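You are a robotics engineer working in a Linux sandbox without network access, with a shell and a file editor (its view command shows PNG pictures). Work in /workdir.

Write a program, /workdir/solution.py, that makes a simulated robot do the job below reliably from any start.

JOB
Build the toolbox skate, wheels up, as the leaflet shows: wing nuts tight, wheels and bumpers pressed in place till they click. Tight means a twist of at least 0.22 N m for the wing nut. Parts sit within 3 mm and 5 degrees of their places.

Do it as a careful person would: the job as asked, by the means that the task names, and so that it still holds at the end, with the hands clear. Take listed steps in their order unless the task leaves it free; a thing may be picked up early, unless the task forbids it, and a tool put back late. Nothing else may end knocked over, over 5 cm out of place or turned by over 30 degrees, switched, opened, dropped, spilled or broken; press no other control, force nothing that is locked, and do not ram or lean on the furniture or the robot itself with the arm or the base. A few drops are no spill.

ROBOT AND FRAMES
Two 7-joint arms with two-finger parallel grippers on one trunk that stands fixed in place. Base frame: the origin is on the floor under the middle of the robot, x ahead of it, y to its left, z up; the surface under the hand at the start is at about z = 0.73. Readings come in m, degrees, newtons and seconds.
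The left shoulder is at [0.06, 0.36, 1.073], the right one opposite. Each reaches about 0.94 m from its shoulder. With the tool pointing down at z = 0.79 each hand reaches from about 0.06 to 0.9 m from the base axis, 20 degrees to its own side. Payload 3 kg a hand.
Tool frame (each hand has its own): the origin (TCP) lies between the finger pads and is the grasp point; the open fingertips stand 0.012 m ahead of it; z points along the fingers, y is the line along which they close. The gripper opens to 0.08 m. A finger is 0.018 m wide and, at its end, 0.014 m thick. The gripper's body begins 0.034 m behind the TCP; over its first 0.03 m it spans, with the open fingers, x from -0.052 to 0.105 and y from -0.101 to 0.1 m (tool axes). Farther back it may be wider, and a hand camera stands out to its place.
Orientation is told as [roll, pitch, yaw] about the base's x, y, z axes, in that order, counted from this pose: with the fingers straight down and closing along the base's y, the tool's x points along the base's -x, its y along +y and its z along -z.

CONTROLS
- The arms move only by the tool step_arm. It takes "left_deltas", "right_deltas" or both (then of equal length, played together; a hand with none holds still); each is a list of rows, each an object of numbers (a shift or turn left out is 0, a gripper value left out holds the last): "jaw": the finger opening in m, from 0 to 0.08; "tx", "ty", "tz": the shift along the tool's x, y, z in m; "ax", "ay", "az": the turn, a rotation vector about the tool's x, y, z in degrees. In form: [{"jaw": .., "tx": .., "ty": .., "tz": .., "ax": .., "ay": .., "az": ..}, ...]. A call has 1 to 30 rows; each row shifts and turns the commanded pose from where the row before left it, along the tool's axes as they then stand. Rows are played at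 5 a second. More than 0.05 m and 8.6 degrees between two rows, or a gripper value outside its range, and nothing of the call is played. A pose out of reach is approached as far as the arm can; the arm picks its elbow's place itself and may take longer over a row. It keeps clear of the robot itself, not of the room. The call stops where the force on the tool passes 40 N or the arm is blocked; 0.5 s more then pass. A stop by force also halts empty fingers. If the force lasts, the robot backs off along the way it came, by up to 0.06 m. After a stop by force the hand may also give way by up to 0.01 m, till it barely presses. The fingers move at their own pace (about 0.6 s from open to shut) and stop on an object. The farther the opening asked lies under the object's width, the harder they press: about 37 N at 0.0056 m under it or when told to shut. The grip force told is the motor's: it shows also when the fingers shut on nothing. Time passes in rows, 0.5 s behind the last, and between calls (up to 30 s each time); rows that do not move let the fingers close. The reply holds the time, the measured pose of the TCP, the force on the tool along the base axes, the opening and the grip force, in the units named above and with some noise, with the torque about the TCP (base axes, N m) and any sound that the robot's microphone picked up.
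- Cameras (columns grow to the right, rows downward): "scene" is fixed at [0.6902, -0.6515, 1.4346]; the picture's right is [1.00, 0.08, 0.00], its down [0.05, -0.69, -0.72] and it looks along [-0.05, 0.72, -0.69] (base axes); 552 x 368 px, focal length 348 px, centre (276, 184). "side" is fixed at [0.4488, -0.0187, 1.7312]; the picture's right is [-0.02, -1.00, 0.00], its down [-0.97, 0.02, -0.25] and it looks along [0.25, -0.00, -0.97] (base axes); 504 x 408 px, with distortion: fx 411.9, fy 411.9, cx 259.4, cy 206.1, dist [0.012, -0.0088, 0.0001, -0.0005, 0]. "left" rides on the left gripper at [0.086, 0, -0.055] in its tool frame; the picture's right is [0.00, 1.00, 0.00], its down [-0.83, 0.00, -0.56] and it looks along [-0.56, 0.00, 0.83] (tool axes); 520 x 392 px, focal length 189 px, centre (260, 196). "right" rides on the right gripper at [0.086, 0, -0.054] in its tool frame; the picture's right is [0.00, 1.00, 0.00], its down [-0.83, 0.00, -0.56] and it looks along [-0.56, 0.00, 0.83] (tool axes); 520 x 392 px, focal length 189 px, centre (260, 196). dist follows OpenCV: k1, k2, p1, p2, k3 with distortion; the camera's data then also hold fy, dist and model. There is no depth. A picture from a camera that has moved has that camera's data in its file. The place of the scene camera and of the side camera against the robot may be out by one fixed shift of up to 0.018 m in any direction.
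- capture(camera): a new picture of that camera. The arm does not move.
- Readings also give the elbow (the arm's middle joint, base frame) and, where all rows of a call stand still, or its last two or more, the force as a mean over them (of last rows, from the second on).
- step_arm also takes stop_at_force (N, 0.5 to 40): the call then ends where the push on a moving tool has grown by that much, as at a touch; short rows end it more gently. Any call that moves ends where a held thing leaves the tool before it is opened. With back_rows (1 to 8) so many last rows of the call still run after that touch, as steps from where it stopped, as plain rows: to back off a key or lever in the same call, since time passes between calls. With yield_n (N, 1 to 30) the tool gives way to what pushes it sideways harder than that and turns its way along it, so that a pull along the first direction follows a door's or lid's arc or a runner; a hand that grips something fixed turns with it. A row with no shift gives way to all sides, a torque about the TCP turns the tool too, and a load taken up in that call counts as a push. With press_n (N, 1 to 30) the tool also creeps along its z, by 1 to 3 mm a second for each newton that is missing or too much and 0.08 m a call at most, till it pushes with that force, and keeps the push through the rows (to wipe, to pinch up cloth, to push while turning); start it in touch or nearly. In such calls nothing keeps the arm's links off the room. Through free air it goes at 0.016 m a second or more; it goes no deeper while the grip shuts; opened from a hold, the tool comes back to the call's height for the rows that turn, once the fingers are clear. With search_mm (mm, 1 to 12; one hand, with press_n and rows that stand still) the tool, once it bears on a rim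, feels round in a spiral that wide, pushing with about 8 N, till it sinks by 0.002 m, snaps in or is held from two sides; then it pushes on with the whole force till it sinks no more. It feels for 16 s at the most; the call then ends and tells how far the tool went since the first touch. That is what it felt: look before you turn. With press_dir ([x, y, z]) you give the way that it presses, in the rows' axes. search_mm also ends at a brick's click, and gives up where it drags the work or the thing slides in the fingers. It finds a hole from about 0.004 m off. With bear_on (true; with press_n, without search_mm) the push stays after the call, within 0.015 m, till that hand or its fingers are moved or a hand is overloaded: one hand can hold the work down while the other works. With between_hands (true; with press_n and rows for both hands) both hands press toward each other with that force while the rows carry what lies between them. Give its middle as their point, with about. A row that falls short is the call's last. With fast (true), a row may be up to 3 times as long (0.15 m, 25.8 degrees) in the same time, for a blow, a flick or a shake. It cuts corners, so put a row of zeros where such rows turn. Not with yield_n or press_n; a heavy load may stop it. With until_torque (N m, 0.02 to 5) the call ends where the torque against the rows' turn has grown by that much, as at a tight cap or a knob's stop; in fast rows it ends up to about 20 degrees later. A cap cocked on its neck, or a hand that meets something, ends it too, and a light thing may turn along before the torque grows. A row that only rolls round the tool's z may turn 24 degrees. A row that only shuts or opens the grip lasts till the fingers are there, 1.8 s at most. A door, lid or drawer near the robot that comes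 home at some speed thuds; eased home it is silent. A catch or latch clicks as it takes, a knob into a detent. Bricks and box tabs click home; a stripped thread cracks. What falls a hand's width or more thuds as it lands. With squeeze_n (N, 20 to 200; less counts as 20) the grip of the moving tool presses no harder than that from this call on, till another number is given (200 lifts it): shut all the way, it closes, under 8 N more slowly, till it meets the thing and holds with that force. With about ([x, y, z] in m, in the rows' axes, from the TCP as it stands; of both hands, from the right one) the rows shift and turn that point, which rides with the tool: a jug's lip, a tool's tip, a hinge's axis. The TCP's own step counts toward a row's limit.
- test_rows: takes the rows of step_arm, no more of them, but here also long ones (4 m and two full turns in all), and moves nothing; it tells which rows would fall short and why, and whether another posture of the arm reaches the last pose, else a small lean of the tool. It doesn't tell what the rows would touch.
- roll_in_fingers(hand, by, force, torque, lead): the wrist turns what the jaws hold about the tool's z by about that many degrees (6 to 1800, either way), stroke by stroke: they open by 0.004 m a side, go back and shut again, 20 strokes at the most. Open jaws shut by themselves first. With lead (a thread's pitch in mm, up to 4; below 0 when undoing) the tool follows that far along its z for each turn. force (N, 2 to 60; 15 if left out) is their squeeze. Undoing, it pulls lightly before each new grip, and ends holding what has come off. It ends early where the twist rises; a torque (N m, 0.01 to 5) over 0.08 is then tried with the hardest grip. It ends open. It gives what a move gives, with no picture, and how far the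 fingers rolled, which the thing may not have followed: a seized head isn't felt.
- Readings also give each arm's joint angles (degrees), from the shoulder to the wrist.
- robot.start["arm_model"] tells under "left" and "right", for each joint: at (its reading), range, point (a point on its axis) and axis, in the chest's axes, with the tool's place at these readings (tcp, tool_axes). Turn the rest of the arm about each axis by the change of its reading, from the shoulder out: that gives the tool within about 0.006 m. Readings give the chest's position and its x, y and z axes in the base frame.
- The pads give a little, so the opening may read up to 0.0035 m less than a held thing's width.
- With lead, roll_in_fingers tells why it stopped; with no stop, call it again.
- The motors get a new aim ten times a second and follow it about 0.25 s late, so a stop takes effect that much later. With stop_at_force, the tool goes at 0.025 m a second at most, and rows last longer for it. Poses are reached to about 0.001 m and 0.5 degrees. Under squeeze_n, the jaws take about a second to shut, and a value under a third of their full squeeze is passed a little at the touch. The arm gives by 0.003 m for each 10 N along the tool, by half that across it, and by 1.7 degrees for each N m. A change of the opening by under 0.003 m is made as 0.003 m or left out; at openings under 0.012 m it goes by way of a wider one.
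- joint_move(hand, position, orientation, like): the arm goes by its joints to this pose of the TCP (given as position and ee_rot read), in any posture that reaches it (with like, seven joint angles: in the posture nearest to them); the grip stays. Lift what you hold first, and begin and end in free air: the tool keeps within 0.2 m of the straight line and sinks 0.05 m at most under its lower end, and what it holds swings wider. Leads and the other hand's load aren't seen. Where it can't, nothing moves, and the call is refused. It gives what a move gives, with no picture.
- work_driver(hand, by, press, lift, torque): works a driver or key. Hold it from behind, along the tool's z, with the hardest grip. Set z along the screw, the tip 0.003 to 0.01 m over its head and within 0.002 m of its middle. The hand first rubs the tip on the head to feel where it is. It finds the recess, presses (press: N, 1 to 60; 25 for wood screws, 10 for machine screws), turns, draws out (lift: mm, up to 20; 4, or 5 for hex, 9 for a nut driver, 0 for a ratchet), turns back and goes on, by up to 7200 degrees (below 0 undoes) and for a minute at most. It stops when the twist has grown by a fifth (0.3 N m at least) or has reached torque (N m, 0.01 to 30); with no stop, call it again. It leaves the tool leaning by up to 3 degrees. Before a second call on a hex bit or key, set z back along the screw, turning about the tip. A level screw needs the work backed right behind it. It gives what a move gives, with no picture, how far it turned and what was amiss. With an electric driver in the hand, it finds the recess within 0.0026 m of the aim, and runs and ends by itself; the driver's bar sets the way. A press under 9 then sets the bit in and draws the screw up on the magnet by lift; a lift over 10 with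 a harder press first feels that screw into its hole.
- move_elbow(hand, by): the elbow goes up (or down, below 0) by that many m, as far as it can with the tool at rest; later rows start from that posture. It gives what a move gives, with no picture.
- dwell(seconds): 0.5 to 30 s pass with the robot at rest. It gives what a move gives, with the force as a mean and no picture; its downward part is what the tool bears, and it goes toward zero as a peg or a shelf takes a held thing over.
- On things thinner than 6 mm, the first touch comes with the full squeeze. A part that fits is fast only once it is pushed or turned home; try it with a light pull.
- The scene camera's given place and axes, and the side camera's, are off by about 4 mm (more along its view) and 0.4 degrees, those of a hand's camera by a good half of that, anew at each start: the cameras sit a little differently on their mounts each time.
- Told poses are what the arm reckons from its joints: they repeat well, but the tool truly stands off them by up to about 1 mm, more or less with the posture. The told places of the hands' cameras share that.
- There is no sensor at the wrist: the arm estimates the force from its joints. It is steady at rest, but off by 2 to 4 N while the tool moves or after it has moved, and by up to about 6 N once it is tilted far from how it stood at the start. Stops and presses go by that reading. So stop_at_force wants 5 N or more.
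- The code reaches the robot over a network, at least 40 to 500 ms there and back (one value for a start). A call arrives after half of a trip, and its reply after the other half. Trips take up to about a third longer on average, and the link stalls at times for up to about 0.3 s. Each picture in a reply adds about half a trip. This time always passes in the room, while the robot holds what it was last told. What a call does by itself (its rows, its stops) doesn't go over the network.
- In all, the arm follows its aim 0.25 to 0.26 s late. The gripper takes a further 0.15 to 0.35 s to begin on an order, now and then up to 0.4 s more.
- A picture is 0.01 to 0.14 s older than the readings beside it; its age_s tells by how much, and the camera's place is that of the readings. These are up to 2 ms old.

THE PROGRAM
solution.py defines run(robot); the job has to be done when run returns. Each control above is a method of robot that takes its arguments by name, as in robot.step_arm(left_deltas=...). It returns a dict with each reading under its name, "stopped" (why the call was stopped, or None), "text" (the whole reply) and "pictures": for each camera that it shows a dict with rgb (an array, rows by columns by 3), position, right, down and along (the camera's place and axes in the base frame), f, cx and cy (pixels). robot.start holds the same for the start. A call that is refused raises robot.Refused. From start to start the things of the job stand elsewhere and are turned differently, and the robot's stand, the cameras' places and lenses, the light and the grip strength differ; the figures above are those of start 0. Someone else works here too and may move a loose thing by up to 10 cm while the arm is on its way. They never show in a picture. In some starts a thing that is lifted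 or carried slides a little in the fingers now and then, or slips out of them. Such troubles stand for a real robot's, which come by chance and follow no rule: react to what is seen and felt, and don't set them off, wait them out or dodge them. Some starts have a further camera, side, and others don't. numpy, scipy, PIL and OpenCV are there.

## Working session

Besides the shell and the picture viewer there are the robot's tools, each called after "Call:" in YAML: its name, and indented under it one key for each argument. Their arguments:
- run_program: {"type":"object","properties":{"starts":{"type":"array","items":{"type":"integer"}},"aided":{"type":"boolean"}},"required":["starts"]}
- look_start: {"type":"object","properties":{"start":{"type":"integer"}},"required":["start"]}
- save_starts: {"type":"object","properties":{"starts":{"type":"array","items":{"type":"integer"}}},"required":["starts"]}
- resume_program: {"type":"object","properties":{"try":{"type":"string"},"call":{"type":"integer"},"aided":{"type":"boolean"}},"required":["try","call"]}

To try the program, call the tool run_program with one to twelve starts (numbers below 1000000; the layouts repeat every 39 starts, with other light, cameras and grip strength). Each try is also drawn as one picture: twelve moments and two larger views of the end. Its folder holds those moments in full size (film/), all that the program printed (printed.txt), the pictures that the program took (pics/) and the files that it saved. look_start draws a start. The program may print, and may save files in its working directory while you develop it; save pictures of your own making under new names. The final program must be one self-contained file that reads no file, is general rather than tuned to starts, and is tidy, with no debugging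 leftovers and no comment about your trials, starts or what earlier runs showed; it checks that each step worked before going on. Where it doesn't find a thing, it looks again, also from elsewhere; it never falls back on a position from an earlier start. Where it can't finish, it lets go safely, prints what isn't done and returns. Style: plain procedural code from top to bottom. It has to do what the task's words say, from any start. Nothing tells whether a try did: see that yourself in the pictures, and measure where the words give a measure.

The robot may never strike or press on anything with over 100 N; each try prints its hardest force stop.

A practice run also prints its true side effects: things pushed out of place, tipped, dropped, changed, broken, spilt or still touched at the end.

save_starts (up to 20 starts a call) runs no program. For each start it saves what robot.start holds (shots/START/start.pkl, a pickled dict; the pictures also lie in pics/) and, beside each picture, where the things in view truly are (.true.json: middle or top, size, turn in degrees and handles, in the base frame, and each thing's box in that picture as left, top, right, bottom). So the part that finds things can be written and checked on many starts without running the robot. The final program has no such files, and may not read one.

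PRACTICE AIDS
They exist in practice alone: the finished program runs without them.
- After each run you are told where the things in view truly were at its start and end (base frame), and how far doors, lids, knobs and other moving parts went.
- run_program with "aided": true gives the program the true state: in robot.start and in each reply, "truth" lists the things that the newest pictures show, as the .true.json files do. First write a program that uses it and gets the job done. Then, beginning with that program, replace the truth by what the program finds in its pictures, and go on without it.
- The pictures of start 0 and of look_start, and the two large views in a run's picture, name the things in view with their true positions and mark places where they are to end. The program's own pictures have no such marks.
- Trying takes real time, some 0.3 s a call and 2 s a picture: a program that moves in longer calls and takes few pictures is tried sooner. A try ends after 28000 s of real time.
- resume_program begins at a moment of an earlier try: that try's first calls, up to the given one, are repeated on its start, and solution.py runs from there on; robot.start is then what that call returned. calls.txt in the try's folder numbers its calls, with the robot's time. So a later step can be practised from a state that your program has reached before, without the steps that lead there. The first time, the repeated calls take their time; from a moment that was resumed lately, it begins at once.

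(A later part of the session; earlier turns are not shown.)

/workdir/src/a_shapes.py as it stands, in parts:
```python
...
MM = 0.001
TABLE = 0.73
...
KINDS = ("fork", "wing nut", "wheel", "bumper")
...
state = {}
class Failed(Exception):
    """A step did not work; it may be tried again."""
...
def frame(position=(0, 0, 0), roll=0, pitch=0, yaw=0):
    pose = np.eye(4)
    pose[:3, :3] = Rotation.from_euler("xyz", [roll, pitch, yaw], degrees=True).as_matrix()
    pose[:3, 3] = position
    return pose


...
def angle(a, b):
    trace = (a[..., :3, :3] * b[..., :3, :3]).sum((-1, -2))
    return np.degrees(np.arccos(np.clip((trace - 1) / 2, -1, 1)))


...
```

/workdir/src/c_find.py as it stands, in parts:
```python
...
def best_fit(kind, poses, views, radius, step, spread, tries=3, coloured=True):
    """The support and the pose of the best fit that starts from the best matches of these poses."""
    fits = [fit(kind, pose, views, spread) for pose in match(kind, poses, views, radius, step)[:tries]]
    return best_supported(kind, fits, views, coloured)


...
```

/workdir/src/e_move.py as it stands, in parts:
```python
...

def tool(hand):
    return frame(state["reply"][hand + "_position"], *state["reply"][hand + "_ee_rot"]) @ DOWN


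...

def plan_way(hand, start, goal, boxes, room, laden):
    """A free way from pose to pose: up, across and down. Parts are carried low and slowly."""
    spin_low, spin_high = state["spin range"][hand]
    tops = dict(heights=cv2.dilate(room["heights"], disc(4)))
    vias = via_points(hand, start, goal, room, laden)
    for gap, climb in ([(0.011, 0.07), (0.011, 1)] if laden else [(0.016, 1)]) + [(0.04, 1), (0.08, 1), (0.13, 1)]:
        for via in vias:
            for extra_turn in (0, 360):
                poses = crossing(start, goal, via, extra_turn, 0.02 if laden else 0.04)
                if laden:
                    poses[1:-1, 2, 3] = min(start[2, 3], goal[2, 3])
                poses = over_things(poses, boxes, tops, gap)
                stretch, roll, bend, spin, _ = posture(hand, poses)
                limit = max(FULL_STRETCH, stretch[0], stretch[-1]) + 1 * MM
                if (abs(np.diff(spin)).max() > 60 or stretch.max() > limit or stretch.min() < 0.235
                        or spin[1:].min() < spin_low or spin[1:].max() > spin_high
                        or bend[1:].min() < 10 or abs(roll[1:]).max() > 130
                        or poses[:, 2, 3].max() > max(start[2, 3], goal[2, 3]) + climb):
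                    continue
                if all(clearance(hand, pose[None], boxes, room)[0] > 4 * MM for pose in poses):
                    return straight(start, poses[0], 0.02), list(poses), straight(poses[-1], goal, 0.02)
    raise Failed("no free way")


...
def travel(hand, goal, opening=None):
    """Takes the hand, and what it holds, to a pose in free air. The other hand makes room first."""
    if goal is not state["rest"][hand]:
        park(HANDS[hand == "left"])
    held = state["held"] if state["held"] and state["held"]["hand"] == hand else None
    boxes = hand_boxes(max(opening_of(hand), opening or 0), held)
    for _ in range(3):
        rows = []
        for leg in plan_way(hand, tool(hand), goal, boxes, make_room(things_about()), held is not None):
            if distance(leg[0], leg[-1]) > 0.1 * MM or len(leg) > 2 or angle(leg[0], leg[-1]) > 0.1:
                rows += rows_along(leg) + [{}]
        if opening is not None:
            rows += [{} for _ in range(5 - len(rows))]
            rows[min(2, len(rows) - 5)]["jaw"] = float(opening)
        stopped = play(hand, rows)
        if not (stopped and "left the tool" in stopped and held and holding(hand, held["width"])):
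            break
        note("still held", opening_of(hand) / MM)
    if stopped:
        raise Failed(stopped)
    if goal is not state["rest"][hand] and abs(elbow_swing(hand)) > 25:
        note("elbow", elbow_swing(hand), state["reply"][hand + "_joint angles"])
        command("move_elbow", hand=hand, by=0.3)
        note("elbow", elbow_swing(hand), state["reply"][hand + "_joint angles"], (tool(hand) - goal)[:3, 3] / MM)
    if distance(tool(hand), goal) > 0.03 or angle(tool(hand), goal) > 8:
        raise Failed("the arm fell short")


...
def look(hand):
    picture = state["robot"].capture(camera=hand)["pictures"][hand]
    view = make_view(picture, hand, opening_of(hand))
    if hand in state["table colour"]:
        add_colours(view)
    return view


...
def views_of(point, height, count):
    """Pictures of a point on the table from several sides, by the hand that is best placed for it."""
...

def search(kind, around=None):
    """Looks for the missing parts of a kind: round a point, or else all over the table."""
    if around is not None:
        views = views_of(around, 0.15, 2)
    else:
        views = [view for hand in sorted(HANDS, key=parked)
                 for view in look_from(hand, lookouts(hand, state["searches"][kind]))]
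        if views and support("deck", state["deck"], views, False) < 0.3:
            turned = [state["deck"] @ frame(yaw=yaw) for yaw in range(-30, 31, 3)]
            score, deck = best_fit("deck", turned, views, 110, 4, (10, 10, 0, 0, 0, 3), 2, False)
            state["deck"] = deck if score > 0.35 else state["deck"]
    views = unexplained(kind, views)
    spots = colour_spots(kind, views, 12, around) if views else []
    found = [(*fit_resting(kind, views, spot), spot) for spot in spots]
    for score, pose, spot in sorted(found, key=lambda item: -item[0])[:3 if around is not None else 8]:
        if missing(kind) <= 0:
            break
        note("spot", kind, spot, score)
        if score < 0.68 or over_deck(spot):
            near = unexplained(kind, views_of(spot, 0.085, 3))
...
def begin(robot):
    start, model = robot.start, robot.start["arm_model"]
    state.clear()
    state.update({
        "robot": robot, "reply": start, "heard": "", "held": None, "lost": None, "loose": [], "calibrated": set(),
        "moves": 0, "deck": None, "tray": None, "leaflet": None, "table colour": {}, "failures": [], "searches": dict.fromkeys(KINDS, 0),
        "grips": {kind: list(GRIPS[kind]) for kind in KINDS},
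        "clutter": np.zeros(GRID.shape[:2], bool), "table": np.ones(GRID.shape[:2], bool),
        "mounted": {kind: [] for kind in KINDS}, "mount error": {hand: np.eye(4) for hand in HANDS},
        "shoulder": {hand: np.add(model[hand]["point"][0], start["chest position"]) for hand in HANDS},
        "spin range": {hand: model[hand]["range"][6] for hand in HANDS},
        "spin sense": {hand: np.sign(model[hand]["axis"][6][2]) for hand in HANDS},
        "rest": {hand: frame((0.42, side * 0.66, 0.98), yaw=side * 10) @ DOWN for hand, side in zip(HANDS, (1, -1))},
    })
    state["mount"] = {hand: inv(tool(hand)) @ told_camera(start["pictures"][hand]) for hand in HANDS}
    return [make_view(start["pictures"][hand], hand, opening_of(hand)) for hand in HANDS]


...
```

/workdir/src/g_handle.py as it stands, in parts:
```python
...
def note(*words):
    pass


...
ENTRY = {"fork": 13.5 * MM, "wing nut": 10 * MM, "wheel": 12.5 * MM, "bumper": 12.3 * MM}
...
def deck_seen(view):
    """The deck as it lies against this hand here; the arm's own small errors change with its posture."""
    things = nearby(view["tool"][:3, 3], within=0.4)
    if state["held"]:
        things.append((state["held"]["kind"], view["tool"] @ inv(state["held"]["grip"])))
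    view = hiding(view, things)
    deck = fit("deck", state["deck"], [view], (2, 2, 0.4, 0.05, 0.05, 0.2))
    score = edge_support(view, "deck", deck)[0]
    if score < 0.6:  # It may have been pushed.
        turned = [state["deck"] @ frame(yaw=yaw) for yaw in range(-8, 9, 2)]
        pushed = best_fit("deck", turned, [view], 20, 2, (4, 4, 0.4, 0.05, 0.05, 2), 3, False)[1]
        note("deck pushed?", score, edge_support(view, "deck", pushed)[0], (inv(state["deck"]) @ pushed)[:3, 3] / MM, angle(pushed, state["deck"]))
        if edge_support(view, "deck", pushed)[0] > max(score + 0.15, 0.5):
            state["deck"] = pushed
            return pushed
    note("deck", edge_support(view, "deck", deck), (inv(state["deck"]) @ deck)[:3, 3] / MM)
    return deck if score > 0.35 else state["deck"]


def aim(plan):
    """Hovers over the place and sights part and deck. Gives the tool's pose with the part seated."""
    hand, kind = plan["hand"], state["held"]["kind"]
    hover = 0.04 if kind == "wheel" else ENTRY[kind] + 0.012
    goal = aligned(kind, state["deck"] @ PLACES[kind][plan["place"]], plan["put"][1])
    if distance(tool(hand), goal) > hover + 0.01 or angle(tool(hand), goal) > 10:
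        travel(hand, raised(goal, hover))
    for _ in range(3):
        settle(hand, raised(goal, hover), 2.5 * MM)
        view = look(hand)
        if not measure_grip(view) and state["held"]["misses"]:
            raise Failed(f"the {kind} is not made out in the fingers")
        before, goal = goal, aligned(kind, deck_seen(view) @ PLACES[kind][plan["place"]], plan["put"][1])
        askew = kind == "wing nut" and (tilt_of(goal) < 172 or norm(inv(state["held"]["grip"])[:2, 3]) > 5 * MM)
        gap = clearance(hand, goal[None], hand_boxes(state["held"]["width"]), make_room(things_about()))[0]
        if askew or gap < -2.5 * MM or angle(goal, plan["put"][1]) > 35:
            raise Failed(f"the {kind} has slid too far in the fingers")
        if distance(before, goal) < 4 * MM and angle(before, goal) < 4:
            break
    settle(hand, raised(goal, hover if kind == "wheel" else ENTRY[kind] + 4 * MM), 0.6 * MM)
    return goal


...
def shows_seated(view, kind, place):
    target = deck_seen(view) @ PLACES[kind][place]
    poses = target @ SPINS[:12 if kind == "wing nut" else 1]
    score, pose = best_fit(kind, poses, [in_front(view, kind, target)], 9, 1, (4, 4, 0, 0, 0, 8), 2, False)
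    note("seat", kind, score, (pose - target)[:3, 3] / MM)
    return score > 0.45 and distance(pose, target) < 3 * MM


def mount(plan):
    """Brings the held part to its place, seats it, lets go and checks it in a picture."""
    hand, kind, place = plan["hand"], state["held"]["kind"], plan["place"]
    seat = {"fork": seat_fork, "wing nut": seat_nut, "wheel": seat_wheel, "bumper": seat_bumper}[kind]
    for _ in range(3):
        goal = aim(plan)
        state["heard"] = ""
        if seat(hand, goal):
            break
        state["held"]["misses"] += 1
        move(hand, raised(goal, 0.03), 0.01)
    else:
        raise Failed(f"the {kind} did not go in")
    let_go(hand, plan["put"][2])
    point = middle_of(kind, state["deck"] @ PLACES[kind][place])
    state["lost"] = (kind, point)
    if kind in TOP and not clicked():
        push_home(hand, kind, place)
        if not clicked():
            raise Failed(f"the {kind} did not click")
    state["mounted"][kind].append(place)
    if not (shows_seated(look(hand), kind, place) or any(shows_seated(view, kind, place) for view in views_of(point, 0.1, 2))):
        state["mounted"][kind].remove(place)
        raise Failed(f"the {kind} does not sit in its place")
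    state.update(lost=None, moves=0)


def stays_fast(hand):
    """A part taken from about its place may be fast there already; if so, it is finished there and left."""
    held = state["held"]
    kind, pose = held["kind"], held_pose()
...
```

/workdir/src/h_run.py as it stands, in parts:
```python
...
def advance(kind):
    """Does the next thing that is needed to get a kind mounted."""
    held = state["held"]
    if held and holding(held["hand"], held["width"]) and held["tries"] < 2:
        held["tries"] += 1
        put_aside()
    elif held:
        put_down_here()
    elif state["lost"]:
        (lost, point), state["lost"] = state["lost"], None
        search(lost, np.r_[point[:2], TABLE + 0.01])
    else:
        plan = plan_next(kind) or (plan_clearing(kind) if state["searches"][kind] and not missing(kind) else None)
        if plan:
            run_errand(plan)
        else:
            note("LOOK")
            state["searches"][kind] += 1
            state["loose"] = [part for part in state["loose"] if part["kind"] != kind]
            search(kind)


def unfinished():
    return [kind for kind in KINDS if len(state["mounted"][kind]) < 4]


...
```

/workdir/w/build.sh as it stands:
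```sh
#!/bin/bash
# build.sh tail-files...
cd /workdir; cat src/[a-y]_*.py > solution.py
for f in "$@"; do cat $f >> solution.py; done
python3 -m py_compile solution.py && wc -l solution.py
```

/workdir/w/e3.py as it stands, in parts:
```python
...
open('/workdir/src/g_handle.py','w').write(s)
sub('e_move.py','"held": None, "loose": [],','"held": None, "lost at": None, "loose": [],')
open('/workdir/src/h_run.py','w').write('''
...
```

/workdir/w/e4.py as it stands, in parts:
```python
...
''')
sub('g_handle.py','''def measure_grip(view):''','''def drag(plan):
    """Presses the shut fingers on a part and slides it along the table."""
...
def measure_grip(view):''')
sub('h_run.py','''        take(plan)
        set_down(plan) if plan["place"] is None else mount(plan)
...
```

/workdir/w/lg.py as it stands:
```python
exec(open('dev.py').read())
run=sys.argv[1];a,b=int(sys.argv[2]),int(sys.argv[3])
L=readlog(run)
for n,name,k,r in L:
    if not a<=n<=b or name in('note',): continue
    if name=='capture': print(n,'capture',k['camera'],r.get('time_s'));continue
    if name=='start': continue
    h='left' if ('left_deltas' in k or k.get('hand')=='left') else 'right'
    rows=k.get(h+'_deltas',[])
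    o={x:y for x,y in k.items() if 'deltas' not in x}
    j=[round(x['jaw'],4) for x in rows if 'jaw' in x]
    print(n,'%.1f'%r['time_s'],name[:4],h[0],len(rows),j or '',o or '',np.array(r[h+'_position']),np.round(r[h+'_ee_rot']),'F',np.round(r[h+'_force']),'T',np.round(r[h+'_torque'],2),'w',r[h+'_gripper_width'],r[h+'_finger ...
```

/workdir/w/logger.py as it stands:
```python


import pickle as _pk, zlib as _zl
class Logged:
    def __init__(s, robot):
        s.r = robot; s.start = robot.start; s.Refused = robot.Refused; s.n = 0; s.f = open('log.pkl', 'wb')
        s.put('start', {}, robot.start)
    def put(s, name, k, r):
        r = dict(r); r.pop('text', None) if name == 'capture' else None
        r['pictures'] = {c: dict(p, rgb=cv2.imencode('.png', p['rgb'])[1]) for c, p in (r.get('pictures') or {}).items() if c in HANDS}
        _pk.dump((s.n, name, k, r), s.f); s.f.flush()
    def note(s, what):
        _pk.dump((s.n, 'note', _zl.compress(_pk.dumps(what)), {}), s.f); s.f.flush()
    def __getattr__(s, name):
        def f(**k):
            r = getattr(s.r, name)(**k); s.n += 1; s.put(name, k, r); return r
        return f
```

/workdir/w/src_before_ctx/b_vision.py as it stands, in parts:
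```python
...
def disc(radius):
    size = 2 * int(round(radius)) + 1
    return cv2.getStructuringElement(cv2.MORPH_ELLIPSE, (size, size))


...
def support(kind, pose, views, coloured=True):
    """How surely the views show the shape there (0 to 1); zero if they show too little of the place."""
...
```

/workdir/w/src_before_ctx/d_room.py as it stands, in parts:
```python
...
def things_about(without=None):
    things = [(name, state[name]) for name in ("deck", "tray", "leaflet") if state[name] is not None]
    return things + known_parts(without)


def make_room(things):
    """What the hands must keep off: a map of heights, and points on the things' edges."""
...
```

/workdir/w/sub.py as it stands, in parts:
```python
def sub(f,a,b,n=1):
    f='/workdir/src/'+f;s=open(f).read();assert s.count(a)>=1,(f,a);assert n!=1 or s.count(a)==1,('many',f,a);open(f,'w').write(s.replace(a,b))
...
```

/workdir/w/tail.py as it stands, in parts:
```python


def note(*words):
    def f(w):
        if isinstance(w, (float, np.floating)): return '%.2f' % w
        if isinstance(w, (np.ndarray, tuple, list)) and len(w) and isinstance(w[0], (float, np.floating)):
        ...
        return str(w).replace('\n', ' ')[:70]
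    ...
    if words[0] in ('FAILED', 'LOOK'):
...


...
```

```bash
cd /workdir/w; python lg.py 038_start147 56 72; echo; python lg.py 038_start147 116 134
```

```text
56 127.1 step r 6 [0.048]  [ 0.6034 -0.0237  0.7994] [ 0.  1. 90.] F [ 0. -0. -3.] T [-0.07 -0.04  0.16] w 0.0479 0.1 J   
57 capture right None
58 capture right None
59 132.6 step r 20   [ 0.4201 -0.6602  0.9786] [  0.  -0. -10.] F [ 1. -1. -2.] T [ 0.18  0.03 -0.01] w 0.0479 0.0 J   
60 134.4 join r 0  {'hand': 'right', 'position': [0.42, -0.66, 0.98], 'orientation': [0, 0, -9.999999999999998], 'like': [-40, 0, 0, 140, 0, 46, -30]} [ 0.4197 -0.6602  0.9798] [ -0.  -0. -10.] F [-0. -1. -2.] T [ 0.28 -0.12  0.06] w 0.0479 0.1 J   
61 137.4 step l 12 [0.048]  [0.5762 0.3832 0.7995] [ 0.  8. 73.] F [-1.  1. -1.] T [-0.22 -0.12  0.1 ] w 0.0479 0.0 J   
62 capture left None
63 140.4 step l 11  {'stop_at_force': 10} [0.5766 0.3845 0.7492] [-0.  8. 73.] F [-1. -0.  0.] T [-0.07  0.14  0.18] w 0.0479 0.0 J   
64 142.1 step l 1 [0.0]  [0.5766 0.3844 0.7493] [-0.  8. 73.] F [-2.  0.  3.] T [0.21 0.11 0.25] w 0.036 27.5 J   
65 148.3 step l 28   [0.6052 0.2045 0.7874] [ -0.   8. -90.] F [-2.  5. 10.] T [-0.16  0.25  0.02] w 0.036 27.3 J   
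66 149.1 step l 1   [0.6052 0.2043 0.7846] [  0.   8. -90.] F [-2.  8. 15.] T [-0.21  0.29  0.  ] w 0.036 26.8 J   
67 capture left None
68 150.4 step l 2   [0.5914 0.1804 0.798 ] [  1.  11. -84.] F [ 2. 17.  7.] T [0.1  0.01 0.01] w 0.036 27.2 J   
69 151.2 step l 1   [0.5861 0.168  0.7982] [ -0.  10. -85.] F [-2.  5.  4.] T [ 0.16 -0.06  0.17] w 0.036 26.8 J   
70 152.0 step l 1   [0.5898 0.1728 0.8008] [  0.  10. -85.] F [-0.  2. -1.] T [-0.09  0.01 -0.17] w 0.036 26.8 J   
71 capture left None
72 153.5 step l 3   [0.5902 0.1708 0.8039] [  0.  -9. -85.] F [-2.  6.  2.] T [ 0.2  -0.14 -0.24] w 0.036 27.0 J   

116 capture left None
117 268.2 step l 15 [0.08]  [0.4608 0.0149 0.8809] [   0.    0. -140.] F [-1. -1.  1.] T [ 0.2  -0.01 -0.12] w 0.0799 0.0 J   
118 capture left None
119 274.9 step l 22   [0.4186 0.6608 0.9784] [-0.  0. 10.] F [-1.  1.  0.] T [-0.1  -0.23  0.05] w 0.0799 0.1 J   
120 276.8 join l 0  {'hand': 'left', 'position': [0.42, 0.66, 0.98], 'orientation': [0, 0, 9.999999999999998], 'like': [-40, 0, 0, 140, 0, 46, -30]} [0.42   0.6602 0.9804] [ 0.  0. 10.] F [-1.  0.  1.] T [-0.02 -0.04  0.17] w 0.0799 0.1 J   
121 281.6 step r 21 [0.048]  [0.4432 0.0395 0.7997] [ 0.  0. 93.] F [ 1.  0. -1.] T [ 0.1  -0.21  0.16] w 0.0479 0.0 J   
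122 capture right None
123 284.6 step r 11  {'stop_at_force': 10} [0.4424 0.0398 0.7496] [ 0.  0. 93.] F [ 0.  0. -2.] T [ 0.16 -0.29  0.18] w 0.0479 0.1 J   
124 285.8 step r 1 [0.0]  [0.4424 0.0398 0.7497] [ 0. -0. 93.] F [ 1. -0. -2.] T [ 0.2  -0.24  0.07] w 0.036 27.4 J   
125 289.0 step r 13   [0.5885 0.1721 0.7819] [ 1.  0. 94.] F [-4. -4. -4.] T [0.1  0.12 0.07] w 0.036 27.2 J   
126 289.8 step r 1   [0.5893 0.1735 0.7829] [ 0.  0. 95.] F [-6. -4. -5.] T [0.08 0.25 0.01] w 0.036 26.7 J   
127 capture right None
128 290.9 step r 1   [0.5905 0.1747 0.7806] [-0. -0. 95.] F [-8. -4.  3.] T [0.15 0.15 0.08] w 0.0364 26.6 J   
129 291.7 step r 1   [0.591  0.175  0.7804] [-0. -0. 95.] F [-9. -1. 11.] T [ 0.06  0.05 -0.08] w 0.0367 27.2 J   
130 292.5 step r 1   [0.5904 0.1746 0.7799] [-0. -0. 95.] F [-10.  -0.  16.] T [ 0.1  -0.07 -0.02] w 0.0367 27.1 J   
131 296.8 step r 13   [0.466  0.039  0.7675] [-0.  0. 90.] F [ 0.  4. 23.] T [-0.13 -0.11  0.31] w 0.036 26.9 J   
132 capture right None
133 297.9 step r 1   [0.4579 0.0443 0.7681] [-0.  2. 90.] F [-0. -2.  3.] T [-0.02 -0.37  0.14] w 0.036 26.8 J   
134 298.6 step r 1   [0.4601 0.0467 0.7747] [ 1.  2. 90.] F [ 0.  0. -3.] T [-0.15 -0.15  0.15] w 0.036 27.1 J   
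```

```bash
cd /workdir/runs; ls | wc -l; grep -H "in hand" */notes.txt | python3 -c "
import sys,re
for l in sys.stdin:
    m=re.search(r'in hand (.*?) ([\d.]+) \[(.*?)\] ([\d.]+) \[(.*?)\]',l)
    if not m: continue
    v=list(map(float,m.group(5).split()))
    if float(m.group(4))>float(m.group(2))+0.1 and float(m.group(4))>0.6 and (abs(v[2])>3 or abs(v[4])>10): print(l.split('/')[0], l.split(':')[1].split()[0], m.group(1), m.group(4), v)
"; grep -c "left the tool\|has left" */notes.txt | grep -v ":0" | tr '\n' ' '
```

```text
84
011_start5 305 wheel 0.81 [2.7, 0.2, -5.3, 0.0, -2.4, -0.0]
011_start5 318 wheel 0.79 [3.8, 0.2, -5.5, 0.0, -2.0, -0.0]
011_start5 385 bumper 0.81 [-7.9, 0.3, 4.8, 0.0, 0.1, 0.0]
011_start5 396 bumper 0.84 [-8.3, 0.2, 3.3, -0.0, -0.0, -0.0]
014_start62 59 fork 0.89 [0.6, 0.1, -9.2, -0.0, -1.4, -0.0]
014_start66 54 fork 0.88 [6.6, 0.4, -10.4, 0.0, -0.8, 0.3]
014_start66 420 bumper 0.67 [3.1, -0.1, -3.4, 0.0, -20.5, 0.0]
014_start66 470 bumper 0.71 [2.8, 0.0, -5.3, 0.0, -11.2, 0.0]
014_start66 483 bumper 0.75 [-1.9, -0.2, 11.9, -0.0, 3.1, 0.0]
014_start74 412 bumper 0.73 [3.1, -0.1, -1.4, -0.0, -21.7, -0.0]
015_start82 150 wing nut 0.81 [-0.2, 0.3, 3.5, -0.0, -0.9, -0.8]
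026_start143 348 wheel 0.92 [-0.2, -1.0, -2.3, -0.0, 12.1, 0.1]
038_start147 67 fork 0.85 [-0.9, 0.4, -18.3, -0.1, -2.7, -0.2]
038_start147 71 fork 0.82 [-16.0, 0.2, 3.3, 0.0, 20.4, 0.1]
038_start147 74 fork 0.85 [-12.3, -0.2, 3.4, 0.0, 20.1, -0.0]
038_start147 132 fork 0.87 [-5.3, 0.5, -17.3, 0.1, -1.4, -0.1]
038_start147 169 wing nut 0.70 [6.8, 0.2, -0.1, 3.9, -18.2, -23.6]
038_start150 37 fork 0.88 [0.0, 0.7, 3.5, 0.0, -1.0, 0.1]
038_start151 59 fork 0.91 [-8.0, 0.8, -11.4, 0.1, 0.7, -0.4]
011_start5/notes.txt:2 014_start2/notes.txt:1 014_start62/notes.txt:1 014_start63/notes.txt:2 014_start66/notes.txt:3 016_start118/notes.txt:1 016_start128/notes.txt:2 026_start128/notes.txt:4 026_start139/notes.txt:2 026_start142/notes.txt:1 026_start143/notes.txt:3 034_start142/notes.txt:1 038_start147/notes.txt:1 038_start150/notes.txt:1 038_start151/notes.txt:1 038_start160/notes.txt:1 
```

```bash
cd /workdir/runs; grep -H " deck \[0\.[0-4] " */notes.txt | grep -v 038_start147 | cut -c1-100 | head -40; echo; grep -h " deck \[" */notes.txt | grep -o "deck \[[0-9.]*" | sort | uniq -c; grep -H "deck pushed" */notes.txt | grep -v 038_start147 | cut -c1-120 | head -30; cat ../w/x3.py; cat ../w/dev.py
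```

```text
014_start56/notes.txt:31 92s deck [0.4 0.6] [0.3 -0.8 0.1]
014_start62/notes.txt:208 592s deck [0.4 0.4] [-0.6 0.2 -0.2]
014_start62/notes.txt:457 1254s deck [0.4 0.2] [0.0 0.0 0.0]
015_start113/notes.txt:44 122s deck [0.4 0.5] [-0.3 -1.9 -0.1]
015_start113/notes.txt:48 128s deck [0.4 0.7] [-2.1 0.5 0.1]
015_start113/notes.txt:255 732s deck [0.4 0.3] [0.6 0.7 0.2]
026_start142/notes.txt:488 1380s deck [0.4 0.4] [1.1 0.7 -0.0]
026_start142/notes.txt:497 1395s deck [0.4 0.4] [0.9 1.3 -0.1]
026_start142/notes.txt:505 1409s deck [0.4 0.4] [0.2 1.0 -0.0]
026_start142/notes.txt:528 1451s deck [0.4 0.4] [0.8 -0.9 0.1]
026_start142/notes.txt:536 1466s deck [0.4 0.4] [0.5 -0.3 0.1]
026_start142/notes.txt:551 1492s deck [0.4 0.4] [1.0 -0.5 0.0]
026_start142/notes.txt:559 1506s deck [0.4 0.4] [0.5 -0.1 0.1]

     35 deck [0.1
      3 deck [0.2
     13 deck [0.4
     11 deck [0.5
     69 deck [0.6
    210 deck [0.7
    263 deck [0.8
    600 deck [0.9
    274 deck [1.0
038_start146/notes.txt:122 365s deck pushed? 0.57 0.65 [1.6 1.4 0.6] 0.08
038_start146/notes.txt:363 1110s deck pushed? 0.54 0.79 [0.3 1.6 0.6] 0.13
038_start150/notes.txt:43 137s deck pushed? 0.21 0.88 [-3.8 1.8 1.0] 1.21
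038_start150/notes.txt:373 1149s deck pushed? 0.57 0.60 [0.3 -0.2 -0.0] 1.30
038_start150/notes.txt:463 1393s deck pushed? 0.54 0.84 [-2.5 -0.0 -0.0] 0.60
038_start151/notes.txt:59 141s deck pushed? 0.18 0.81 [10.4 -0.5 0.6] 3.21
038_start153/notes.txt:68 194s deck pushed? 0.54 0.81 [-1.9 0.5 0.2] 0.86
038_start154/notes.txt:126 355s deck pushed? 0.54 0.80 [-2.6 0.8 0.6] 0.08


def run(robot):
    import pickle, zlib, glob
    robot = Logged(robot); robot.txt = open('notes.txt', 'w'); robot.bad = 0
    global MAXBAD
    MAXBAD = 8
    for d in RUNS:
        f = open(f"/workdir/runs/{d}/log.pkl", "rb"); last = None; hit = None
        while True:
            try: e = pickle.load(f)
            except EOFError: break
            if e[1] == "note":
                last = e
                if hit is not None: break
            if hit is None and abs(e[3].get("time_s", -9) - robot.start["time_s"]) < 0.3 and norm(np.subtract(e[3].get("left_position", 0), robot.start["left_position"])) < 0.002: hit = e[0]
        if hit is not None: break
    print(d, hit)
    state.update(pickle.loads(zlib.decompress(last[2])), robot=robot, reply=robot.start)
    state["grips"] = {kind: list(GRIPS[kind]) for kind in KINDS}; state["failures"] = []
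    if "left_position" not in robot.start: print("no readings")
    body(robot)
    robot.txt.close(); print(open('notes.txt').read())


RUNS = ["026_start139", "026_start142", "026_start128"]
def body(robot):
    for i in range(4):
        lying = [p for p in state["loose"] if p["kind"] == "wing nut" and tilt_of(p["pose"]) > 30]
        if i and not lying and not state["held"] and not state["lost"]:
            print("UPRIGHT after", i); break
        try:
            if lying and not state["held"] and not state["lost"]:
                m = mount_options("wing nut")
                run_errand(plan_among(lying, m) or plan_pinch(lying[0], m))
            else: advance("wing nut")
        except Failed as t: note("FAILED", t)
import glob,pickle,json,time,sys,os
os.environ['OMP_NUM_THREADS']='1';os.environ['OPENBLAS_NUM_THREADS']='1'
exec(''.join(open(f).read() for f in sorted(glob.glob('/workdir/src/[a-y]_*.py'))))
cv2.setNumThreads(1)
np.set_printoptions(suppress=True,linewidth=170,precision=4)
NAME={'fork':'wheel fork','wing nut':'wing nut','wheel':'skate wheel','bumper':'corner bumper'}
def tool_of(r,h): return frame(r[h+"_position"],*r[h+"_ee_rot"])@DOWN
def init(d):
    state.clear();state.update({'mount':{h:inv(tool_of(d,h))@told_camera(d['pictures'][h]) for h in HANDS},'mount error':{h:np.eye(4) for h in HANDS},'calibrated':set(),'table colour':{},'mounted':{k:[] for k in KINDS},'leaflet':None,'tray':None})
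def truth(s):
    out=[]
    for f in glob.glob(f'/workdir/shots/{s%39}/pics/*.true.json'):
        for t in json.load(open(f))['things']:
            if not any(o['centre']==t['centre'] for o in out): out.append(t)
    return out
def draw(view,rgb,things,sc=2):
    im=cv2.resize(rgb,None,fx=sc,fy=sc,interpolation=cv2.INTER_CUBIC)
    m=cv2.resize(view['clear'].astype(np.uint8),None,fx=sc,fy=sc,interpolation=0);im[cv2.Canny(m*255,50,100)>0]=(255,0,255)
    for k,p in things:
        for a in (outline(view,k,p)[1]+.5)*sc-.5:
            if abs(a).max()<1e4: cv2.circle(im,(int(round(a[0])),int(round(a[1]))),1 if sc>2 else 0,(0,255,0) if k!='bumper' else (0,0,255),-1)
    return im
def sheet(ims,cols,f='m.png'):
    ims=list(ims)
    while len(ims)%cols: ims.append(ims[0]*0)
    cv2.imwrite('/workdir/w/'+f,np.vstack([np.hstack(ims[i:i+cols]) for i in range(0,len(ims),cols)])[...,::-1])
class FakeRobot:
    def __init__(s,d): s.start=d
def shot(s): return pickle.load(open(f'/workdir/shots/{s}/start.pkl','rb'))
def readlog(d):
    out=[];f=open(f'/workdir/runs/{d}/log.pkl','rb')
    while True:
        try: e=pickle.load(f)
        except Exception: break
        for p in e[3].get('pictures',{}).values(): p['rgb']=cv2.imdecode(p['rgb'],1)
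        out.append(e)
    return out
def survey_views(d,n=8):
    L=readlog(d);vs=begin(FakeRobot(L[0][3]))
    for v in vs: v['rgb']=L[0][3]['pictures'][v['hand']]['rgb']
    state['deck']=find_deck(vs)
    for e in [e for e in L if e[1]=='capture'][:n]:
        h=e[2]['camera'];vs.append(make_view(e[3]['pictures'][h],h,.08));vs[-1]['rgb']=e[3]['pictures'][h]['rgb']
    for h in HANDS[::-1]:
        own=[v for v in vs if v['hand']==h];calibrate(own);learn_table_colour(own)
    for v in vs: add_colours(v)
    return vs,L
def compare(k,parts,tr):
    T=[t for t in tr if t['name']==NAME[k]];o=[]
    for sc,P in parts:
        m=middle_of(k,P);t=min(T,key=lambda t:norm(m-t['centre']));e=(m-t['centre'])*1000
        a={'fork':(yaw_of(P)-t['yaw']-90+180)%360-180,'wing nut':(yaw_of(P)-t['yaw']+90)%180-90,'bumper':0,'wheel':np.degrees(np.arccos(abs(P[2,2])))-abs(90-t['tilt'])}[k]
        o.append('%.2f'%sc+('(%.0f %.0f %.0f %.0f°)'%(*e,a) if norm(e)<15 else '[x %.2f %.2f]'%tuple(m[:2])))
    return ' '.join(o)
import zlib
def load_state(L,n):
    e=[e for e in L if e[1]=='note' and e[0]<=n][-1];st=pickle.loads(zlib.decompress(e[2]))
    begin(FakeRobot(L[0][3]));state.update(st);state['reply']=[e for e in L if e[0]<=n and 'left_position' in e[3]][-1][3]
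def view_at(L,n):
    e=[e for e in L if e[0]==n and e[1]=='capture'][0];h=e[2]['camera'];r=[x for x in L if x[0]<n and 'left_position' in x[3]][-1][3]
    v=make_view(e[3]['pictures'][h],h,r[h+'_gripper_width']);v['rgb']=e[3]['pictures'][h]['rgb']
    if h in state['table colour']: add_colours(v)
    return v
def crop(v,things,point,half=60,sc=3,colour=None):
    im=draw(v,v['rgb'],things,sc) if things is not None else cv2.resize(v['rgb'],None,fx=sc,fy=sc,interpolation=cv2.INTER_CUBIC)
    if colour: im[cv2.Canny(cv2.resize(v['colour'][colour].astype(np.uint8)*255,None,fx=sc,fy=sc,interpolation=0),50,100)>0]=(255,0,0)
    c=np.clip(project(v,np.array(point)),0,(519,391)).astype(int)*sc;im=cv2.copyMakeBorder(im,*[half*sc]*4,0)
    return im[c[1]:c[1]+2*half*sc,c[0]:c[0]+2*half*sc]
def saved_views(d):
    s=int(d.split('start')[1])%39;L=readlog(d);begin(FakeRobot(L[0][3]));st=pickle.load(open(f'st{s}.pkl','rb'));state.update(st);vs=[]
    for h in HANDS:
        vs.append(make_view(L[0][3]['pictures'][h],h,.08));vs[-1]['rgb']=L[0][3]['pictures'][h]['rgb'];add_colours(vs[-1])
    return vs+[view_at(L,e[0]) for e in L if e[1]=='capture' and e[0]<=21][:8],truth(s)
```

```bash
cd /workdir/src; cp -r ../src ../src_bak_038; cat ../w/sub.py; PYTHONPATH=/workdir/w python3 - <<'E'
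from sub import *
sub('e_move.py','''def plan_way(hand, start, goal, boxes, room, laden):
    """A free way from pose to pose: up, across and down. Parts are carried low and slowly."""
    spin_low, spin_high = state["spin range"][hand]
    tops = dict(heights=cv2.dilate(room["heights"], disc(4)))
''','''def plan_way(hand, start, goal, held, boxes, room):
    """A free way from pose to pose: up, across and down. Parts are carried low and slowly."""
    spin_low, spin_high = state["spin range"][hand]
    laden = held is not None
    heights = cv2.dilate(room["heights"], disc(4))
    tops = dict(heights=heights + (heights > TABLE + 1 * MM) * (SAG[held["kind"]] if laden else 0))
''')
sub('e_move.py','''plan_way(hand, tool(hand), goal, boxes, make_room(things_about()), held is not None)''','''plan_way(hand, tool(hand), goal, held, boxes, make_room(things_about()))''')
sub('e_move.py','''def tool(hand):
''','''# Extra room under a carried part, so that it drags nothing along if it slides down in the fingers.
SAG = {"fork": 14 * MM, "wing nut": 0, "wheel": 4 * MM, "bumper": 0}


def tool(hand):
''')
sub('e_move.py','''        if views and support("deck", state["deck"], views, False) < 0.3:
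            turned = [state["deck"] @ frame(yaw=yaw) for yaw in range(-30, 31, 3)]
            score, deck = best_fit("deck", turned, views, 110, 4, (10, 10, 0, 0, 0, 3), 2, False)
            state["deck"] = deck if score > 0.35 else state["deck"]
''','''        refind_deck(views)
''')
sub('e_move.py','''def search(kind, around=None):
''','''def refind_deck(views):
    """Follows the deck, should it have been moved."""
    before = support("deck", state["deck"], views, False)
    if views and (state["deck lost"] or before < 0.3):
        turned = [state["deck"] @ frame(yaw=yaw) for yaw in range(-30, 31, 2)]
        score, deck = best_fit("deck", turned, views, 110, 4, (10, 10, 0, 0, 0, 3), 3, False)
        note("deck refound", before, score, (deck - state["deck"])[:3, 3] / MM, angle(deck, state["deck"]))
        if score > max(before, 0.3):
            state.update({"deck": deck, "deck lost": False})
        elif before > 0.3:
            state["deck lost"] = False


def search(kind, around=None):
''')
sub('e_move.py','''"moves": 0, "deck": None, "tray": None, "leaflet": None, "table colour": {}, "failures": [], "searches": dict.fromkeys(KINDS, 0),
''','''"moves": 0, "deck": None, "deck lost": False, "tray": None, "leaflet": None, "table colour": {},
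        "failures": [], "searches": dict.fromkeys(KINDS, 0),
''')
sub('g_handle.py','''    return deck if score > 0.35 else state["deck"]
''','''    if score < 0.28:
        state["deck lost"] = True
        raise Failed("the deck is not where it was seen")
    return deck if score > 0.35 else state["deck"]
''')
sub('g_handle.py','''    hover = 0.04 if kind == "wheel" else ENTRY[kind] + 0.012
''','''    hover = 0.04 if kind == "wheel" else ENTRY[kind] + SAG[kind] + 0.012
''')
sub('g_handle.py','''    state["mounted"][kind].append(place)
    if not (shows_seated(look(hand), kind, place) or any(shows_seated(view, kind, place) for view in views_of(point, 0.1, 2))):
        state["mounted"][kind].remove(place)
        raise Failed(f"the {kind} does not sit in its place")
    state.update(lost=None, moves=0)
''','''    state["mounted"][kind].append(place)
    try:
        if not (shows_seated(look(hand), kind, place)
                or any(shows_seated(view, kind, place) for view in views_of(point, 0.1, 2))):
            raise Failed(f"the {kind} does not sit in its place")
    except Failed:
        state["mounted"][kind].remove(place)
        raise
    state.update(lost=None, moves=0)
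''')
sub('h_run.py','''    elif state["lost"]:
''','''    elif state["deck lost"]:
        note("LOOK")
        state["searches"][kind] += 1
        search(kind)
    elif state["lost"]:
''')
E
grep -n "plan_way" *.py
```

```text
def sub(f,a,b,n=1):
    f='/workdir/src/'+f;s=open(f).read();assert s.count(a)>=1,(f,a);assert n!=1 or s.count(a)==1,('many',f,a);open(f,'w').write(s.replace(a,b))
def fn(f,name,new):
    import re
    f='/workdir/src/'+f;s=open(f).read();i=s.index('def '+name+'(');m=re.search(r'\n\n\n(?=\S)',s[i:]);j=i+m.start() if m else len(s.rstrip('\n'))
    open(f,'w').write(s[:i]+new.strip('\n')+s[j:])
e_move.py:127:def plan_way(hand, start, goal, held, boxes, room):
e_move.py:165:        for leg in plan_way(hand, tool(hand), goal, held, boxes, make_room(things_about())):
```

```bash
cd /workdir/w; python3 - <<'E'
s=open('x3.py').read()
s=s[:s.index('RUNS = [')]+'''RUNS = ["038_start147"]
def body(robot):
    state["deck lost"] = False
    for i in range(12):
        if len(state["mounted"]["wing nut"]) >= 1: break
        try: advance(unfinished()[0])
        except Failed as t: note("FAILED", t)
'''
open('x4.py','w').write(s)
E
./build.sh w/logger.py w/tail.py w/x4.py; python lg.py 038_start147 135 139
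```

```text
2122 solution.py
135 299.4 step r 1   [0.46   0.0472 0.7782] [-0.  1. 90.] F [ 0.  0. -3.] T [-0.07 -0.03  0.05] w 0.036 26.5 J   
136 302.7 step r 17  {'stop_at_force': 5} [0.4601 0.0474 0.7679] [-0.  1. 90.] F [ 0.  0. -2.] T [ 0.16 -0.2   0.21] w 0.036 27.0 J  stopped in row 14 (right hand): the force on the tool changed by as much as was asked; the 
137 304.7 step r 5 [0.048]  [0.4604 0.0471 0.8129] [-0.  1. 90.] F [ 1.  0. -2.] T [0.07 0.12 0.06] w 0.0479 0.1 J   
138 capture right None
139 306.8 step r 5 [0.048]  [0.4595 0.0412 0.7992] [ 0.  0. 90.] F [ 1.  1. -3.] T [ 0.08 -0.21  0.19] w 0.0479 0.1 J   
```

Call:
resume_program:
  try: "038_start147"
  call: 137

```text
start 147: the program ran to its end; ended at 524 s after 87 calls; force stops 0; side effects: none; picture: runs/039_start147/film.png
truly, at the start (base frame, m): wheel fork middle [0.767, 0.53, 0.751], turned -179.0 degrees; wheel fork middle [0.584, 0.408, 0.751], turned 163.0 degrees; wheel fork middle [0.66, 0.314, 0.751], turned 97.0 degrees; wheel fork middle [0.441, 0.289, 0.751], turned -129.0 degrees; wing nut middle [0.632, -0.288, 0.739], turned -122.0 degrees; wing nut middle [0.504, -0.173, 0.739], turned -136.0 degrees; wing nut middle [0.526, -0.3, 0.739], turned -177.0 degrees; wing nut middle [0.507, 0.133, 0.739], turned -88.0 degrees; skate wheel middle [0.676, 0.451, 0.75], turned -67.0 degrees; skate wheel middle [0.822, 0.36, 0.75], turned 73.0 degrees; skate wheel middle [0.822, -0.075, 0.749], turned -112.0 degrees; skate wheel middle [0.811, -0.147, 0.75], turned -113.0 degrees; corner bumper middle [0.862, -0.306, 0.737], turned 87.0 degrees; corner bumper middle [0.913, -0.213, 0.737], turned 150.0 degrees; corner bumper middle [0.622, -0.163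, 0.737], turned 19.0 degrees; corner bumper middle [0.701, -0.168, 0.737], turned -67.0 degrees
truly, at the end (base frame, m): wheel fork middle [0.703, -0.014, 0.759], turned 174.0 degrees; wheel fork middle [0.64, 0.167, 0.759], turned -6.0 degrees; wheel fork middle [0.722, 0.158, 0.759], turned -6.0 degrees; wheel fork middle [0.621, -0.006, 0.759], turned 173.0 degrees; wing nut middle [0.632, -0.288, 0.739], turned -122.0 degrees; wing nut middle [0.719, 0.126, 0.751], turned -13.0 degrees; wing nut middle [0.526, -0.3, 0.739], turned -177.0 degrees; wing nut middle [0.514, 0.149, 0.739], turned 5.0 degrees; skate wheel middle [0.676, 0.451, 0.75], turned -67.0 degrees; skate wheel middle [0.822, 0.36, 0.75], turned 73.0 degrees; skate wheel middle [0.822, -0.075, 0.749], turned -112.0 degrees; skate wheel middle [0.811, -0.147, 0.75], turned -113.0 degrees; corner bumper middle [0.862, -0.306, 0.737], turned 87.0 degrees; corner bumper middle [0.913, -0.213, 0.737], turned 150.0 degrees; corner bumper middle [0.622, -0.163, 0.737], turned 19.0 degrees; corner bumper middle [0.701, -0.168, 0.737], turned -67.0 degrees
038_start147 137
0 305s PLAN fork right 2 0 0.96 [0.460 0.015 0.751]
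2 307s refind fork 0.84 [-0.4 1.4 0.1] 0.72
5 312s grip fork 36.00 27.40 [-0.3 -0.4 -0.5]
7 316s in hand fork 0.85 [-0.3 0.2 1.1 0.0 -0.4 0.0] 0.86 [-0.5 0.2 1.3 -0.0 -0.0 -0.1]
7 316s deck pushed? 0.14 0.27 [-12.3 15.6 0.0] 7.88
7 316s deck [0.1 0.3] [0.0 -0.4 -0.0]
7 316s FAILED the deck is not where it was seen
9 320s in hand fork 0.84 [-0.2 0.2 0.2 0.0 -0.2 -0.1] 0.86 [-0.2 0.1 0.2 0.0 -0.1 -0.2]
11 324s set down fork True 0.94
13 326s hangs 0.29
13 326s LOOK
30 357s deck refound 0.17 0.77 [30.7 12.2 -0.0] 11.10
30 357s PLAN fork left 2 13 1.84 [0.460 0.015 0.751]
32 369s refind fork 0.78 [0.3 0.0 0.1] 0.21
34 374s grip fork 36.00 26.80 [0.7 -0.6 0.2]
36 378s in hand fork 0.80 [0.4 0.4 0.1 -0.0 -0.1 -0.1] 0.81 [0.2 0.4 0.3 -0.1 -0.1 -0.1]
36 378s deck [0.8 0.5] [0.8 -0.1 -0.2]
38 382s fork over 0.05
40 384s hangs 0.24
41 384s deck [0.8 0.5] [0.9 -0.1 -0.3]
41 384s seat fork 0.69 [-0.7 0.8 0.0]
41 384s PLAN wing nut left 0 0 -0.43 [0.503 -0.173 0.740]
42 389s elbow 31.00 [21.9 53.7 34.4 89.4 -37.2 48.8 -66.0]
43 391s elbow 6.47 [43.8 46.7 7.5 91.3 -7.8 42.4 -81.7] [-0.1 0.3 0.5]
44 391s refind wing nut 0.79 [1.2 0.4 -0.0] 0.32
46 395s grip wing nut 16.20 27.00 [-0.0 -0.1 0.8]
48 401s in hand wing nut 0.74 [0.1 0.5 0.0 -0.0 -0.2 -0.7] 0.73 [0.5 0.5 -0.2 -0.0 -0.6 -0.7]
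48 401s deck [1.0 0.3] [0.8 0.5 -0.2]
50 404s nut over 8.96
51 410s nut turned None 8.46 [-0.8 -0.8 3.0]
52 411s pulled 0.10 [5.1 -3.4 -8.2]
59 423s stroke 187.30 7.38 0.17 16.20 [-0.4 2.5 0.2] False
61 430s stroke 179.50 6.75 -0.34 16.20 [-0.1 0.5 0.8] False
63 437s stroke 180.30 6.13 -0.03 16.20 [1.2 4.6 -0.4] False
65 446s stroke 179.80 5.50 0.00 16.20 [0.8 0.5 -0.4] False
67 453s stroke 180.30 4.88 0.09 15.80 [0.3 0.3 0.7] False
69 461s stroke 180.00 4.25 -0.11 15.80 [0.1 0.4 0.3] False
71 468s stroke 179.90 3.63 -0.14 15.10 [-1.5 1.3 -0.5] False
73 476s stroke 180.00 3.00 0.13 15.10 [-1.2 -1.4 0.4] False
75 487s stroke 180.10 2.38 -0.24 15.10 [0.8 -0.8 1.4] False
77 498s stroke 179.90 1.75 -0.01 14.80 [1.8 4.2 1.9] False
79 508s stroke 179.80 1.13 0.03 15.10 [2.2 4.1 0.8] False
81 516s stroke 179.80 0.50 0.09 15.80 [-1.2 0.6 -0.6] True
82 517s tight 0.24
83 519s tight 0.42
84 520s tight 0.54
85 522s tight 0.70
87 524s deck [0.9 0.4] [0.9 0.2 -0.2]
87 524s seat wing nut 0.73 [0.3 -0.5 0.0]
```

```bash
cd /workdir/w; ./build.sh w/logger.py w/tail.py; cat fs.py
```

```text
2090 solution.py
exec(open('dev.py').read())
for d in sys.argv[1:]:
    for n,name,k,r in readlog(d):
        s=r.get('stopped')
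        if s and not any(w in s for w in('as much as was asked','torque grew','it sank')): print(d,n,name,{x:y for x,y in k.items() if 'deltas' not in x},s[:200])
        if r.get('heard') and r['heard']!='snap': print(d,n,'HEARD',r['heard'])
```

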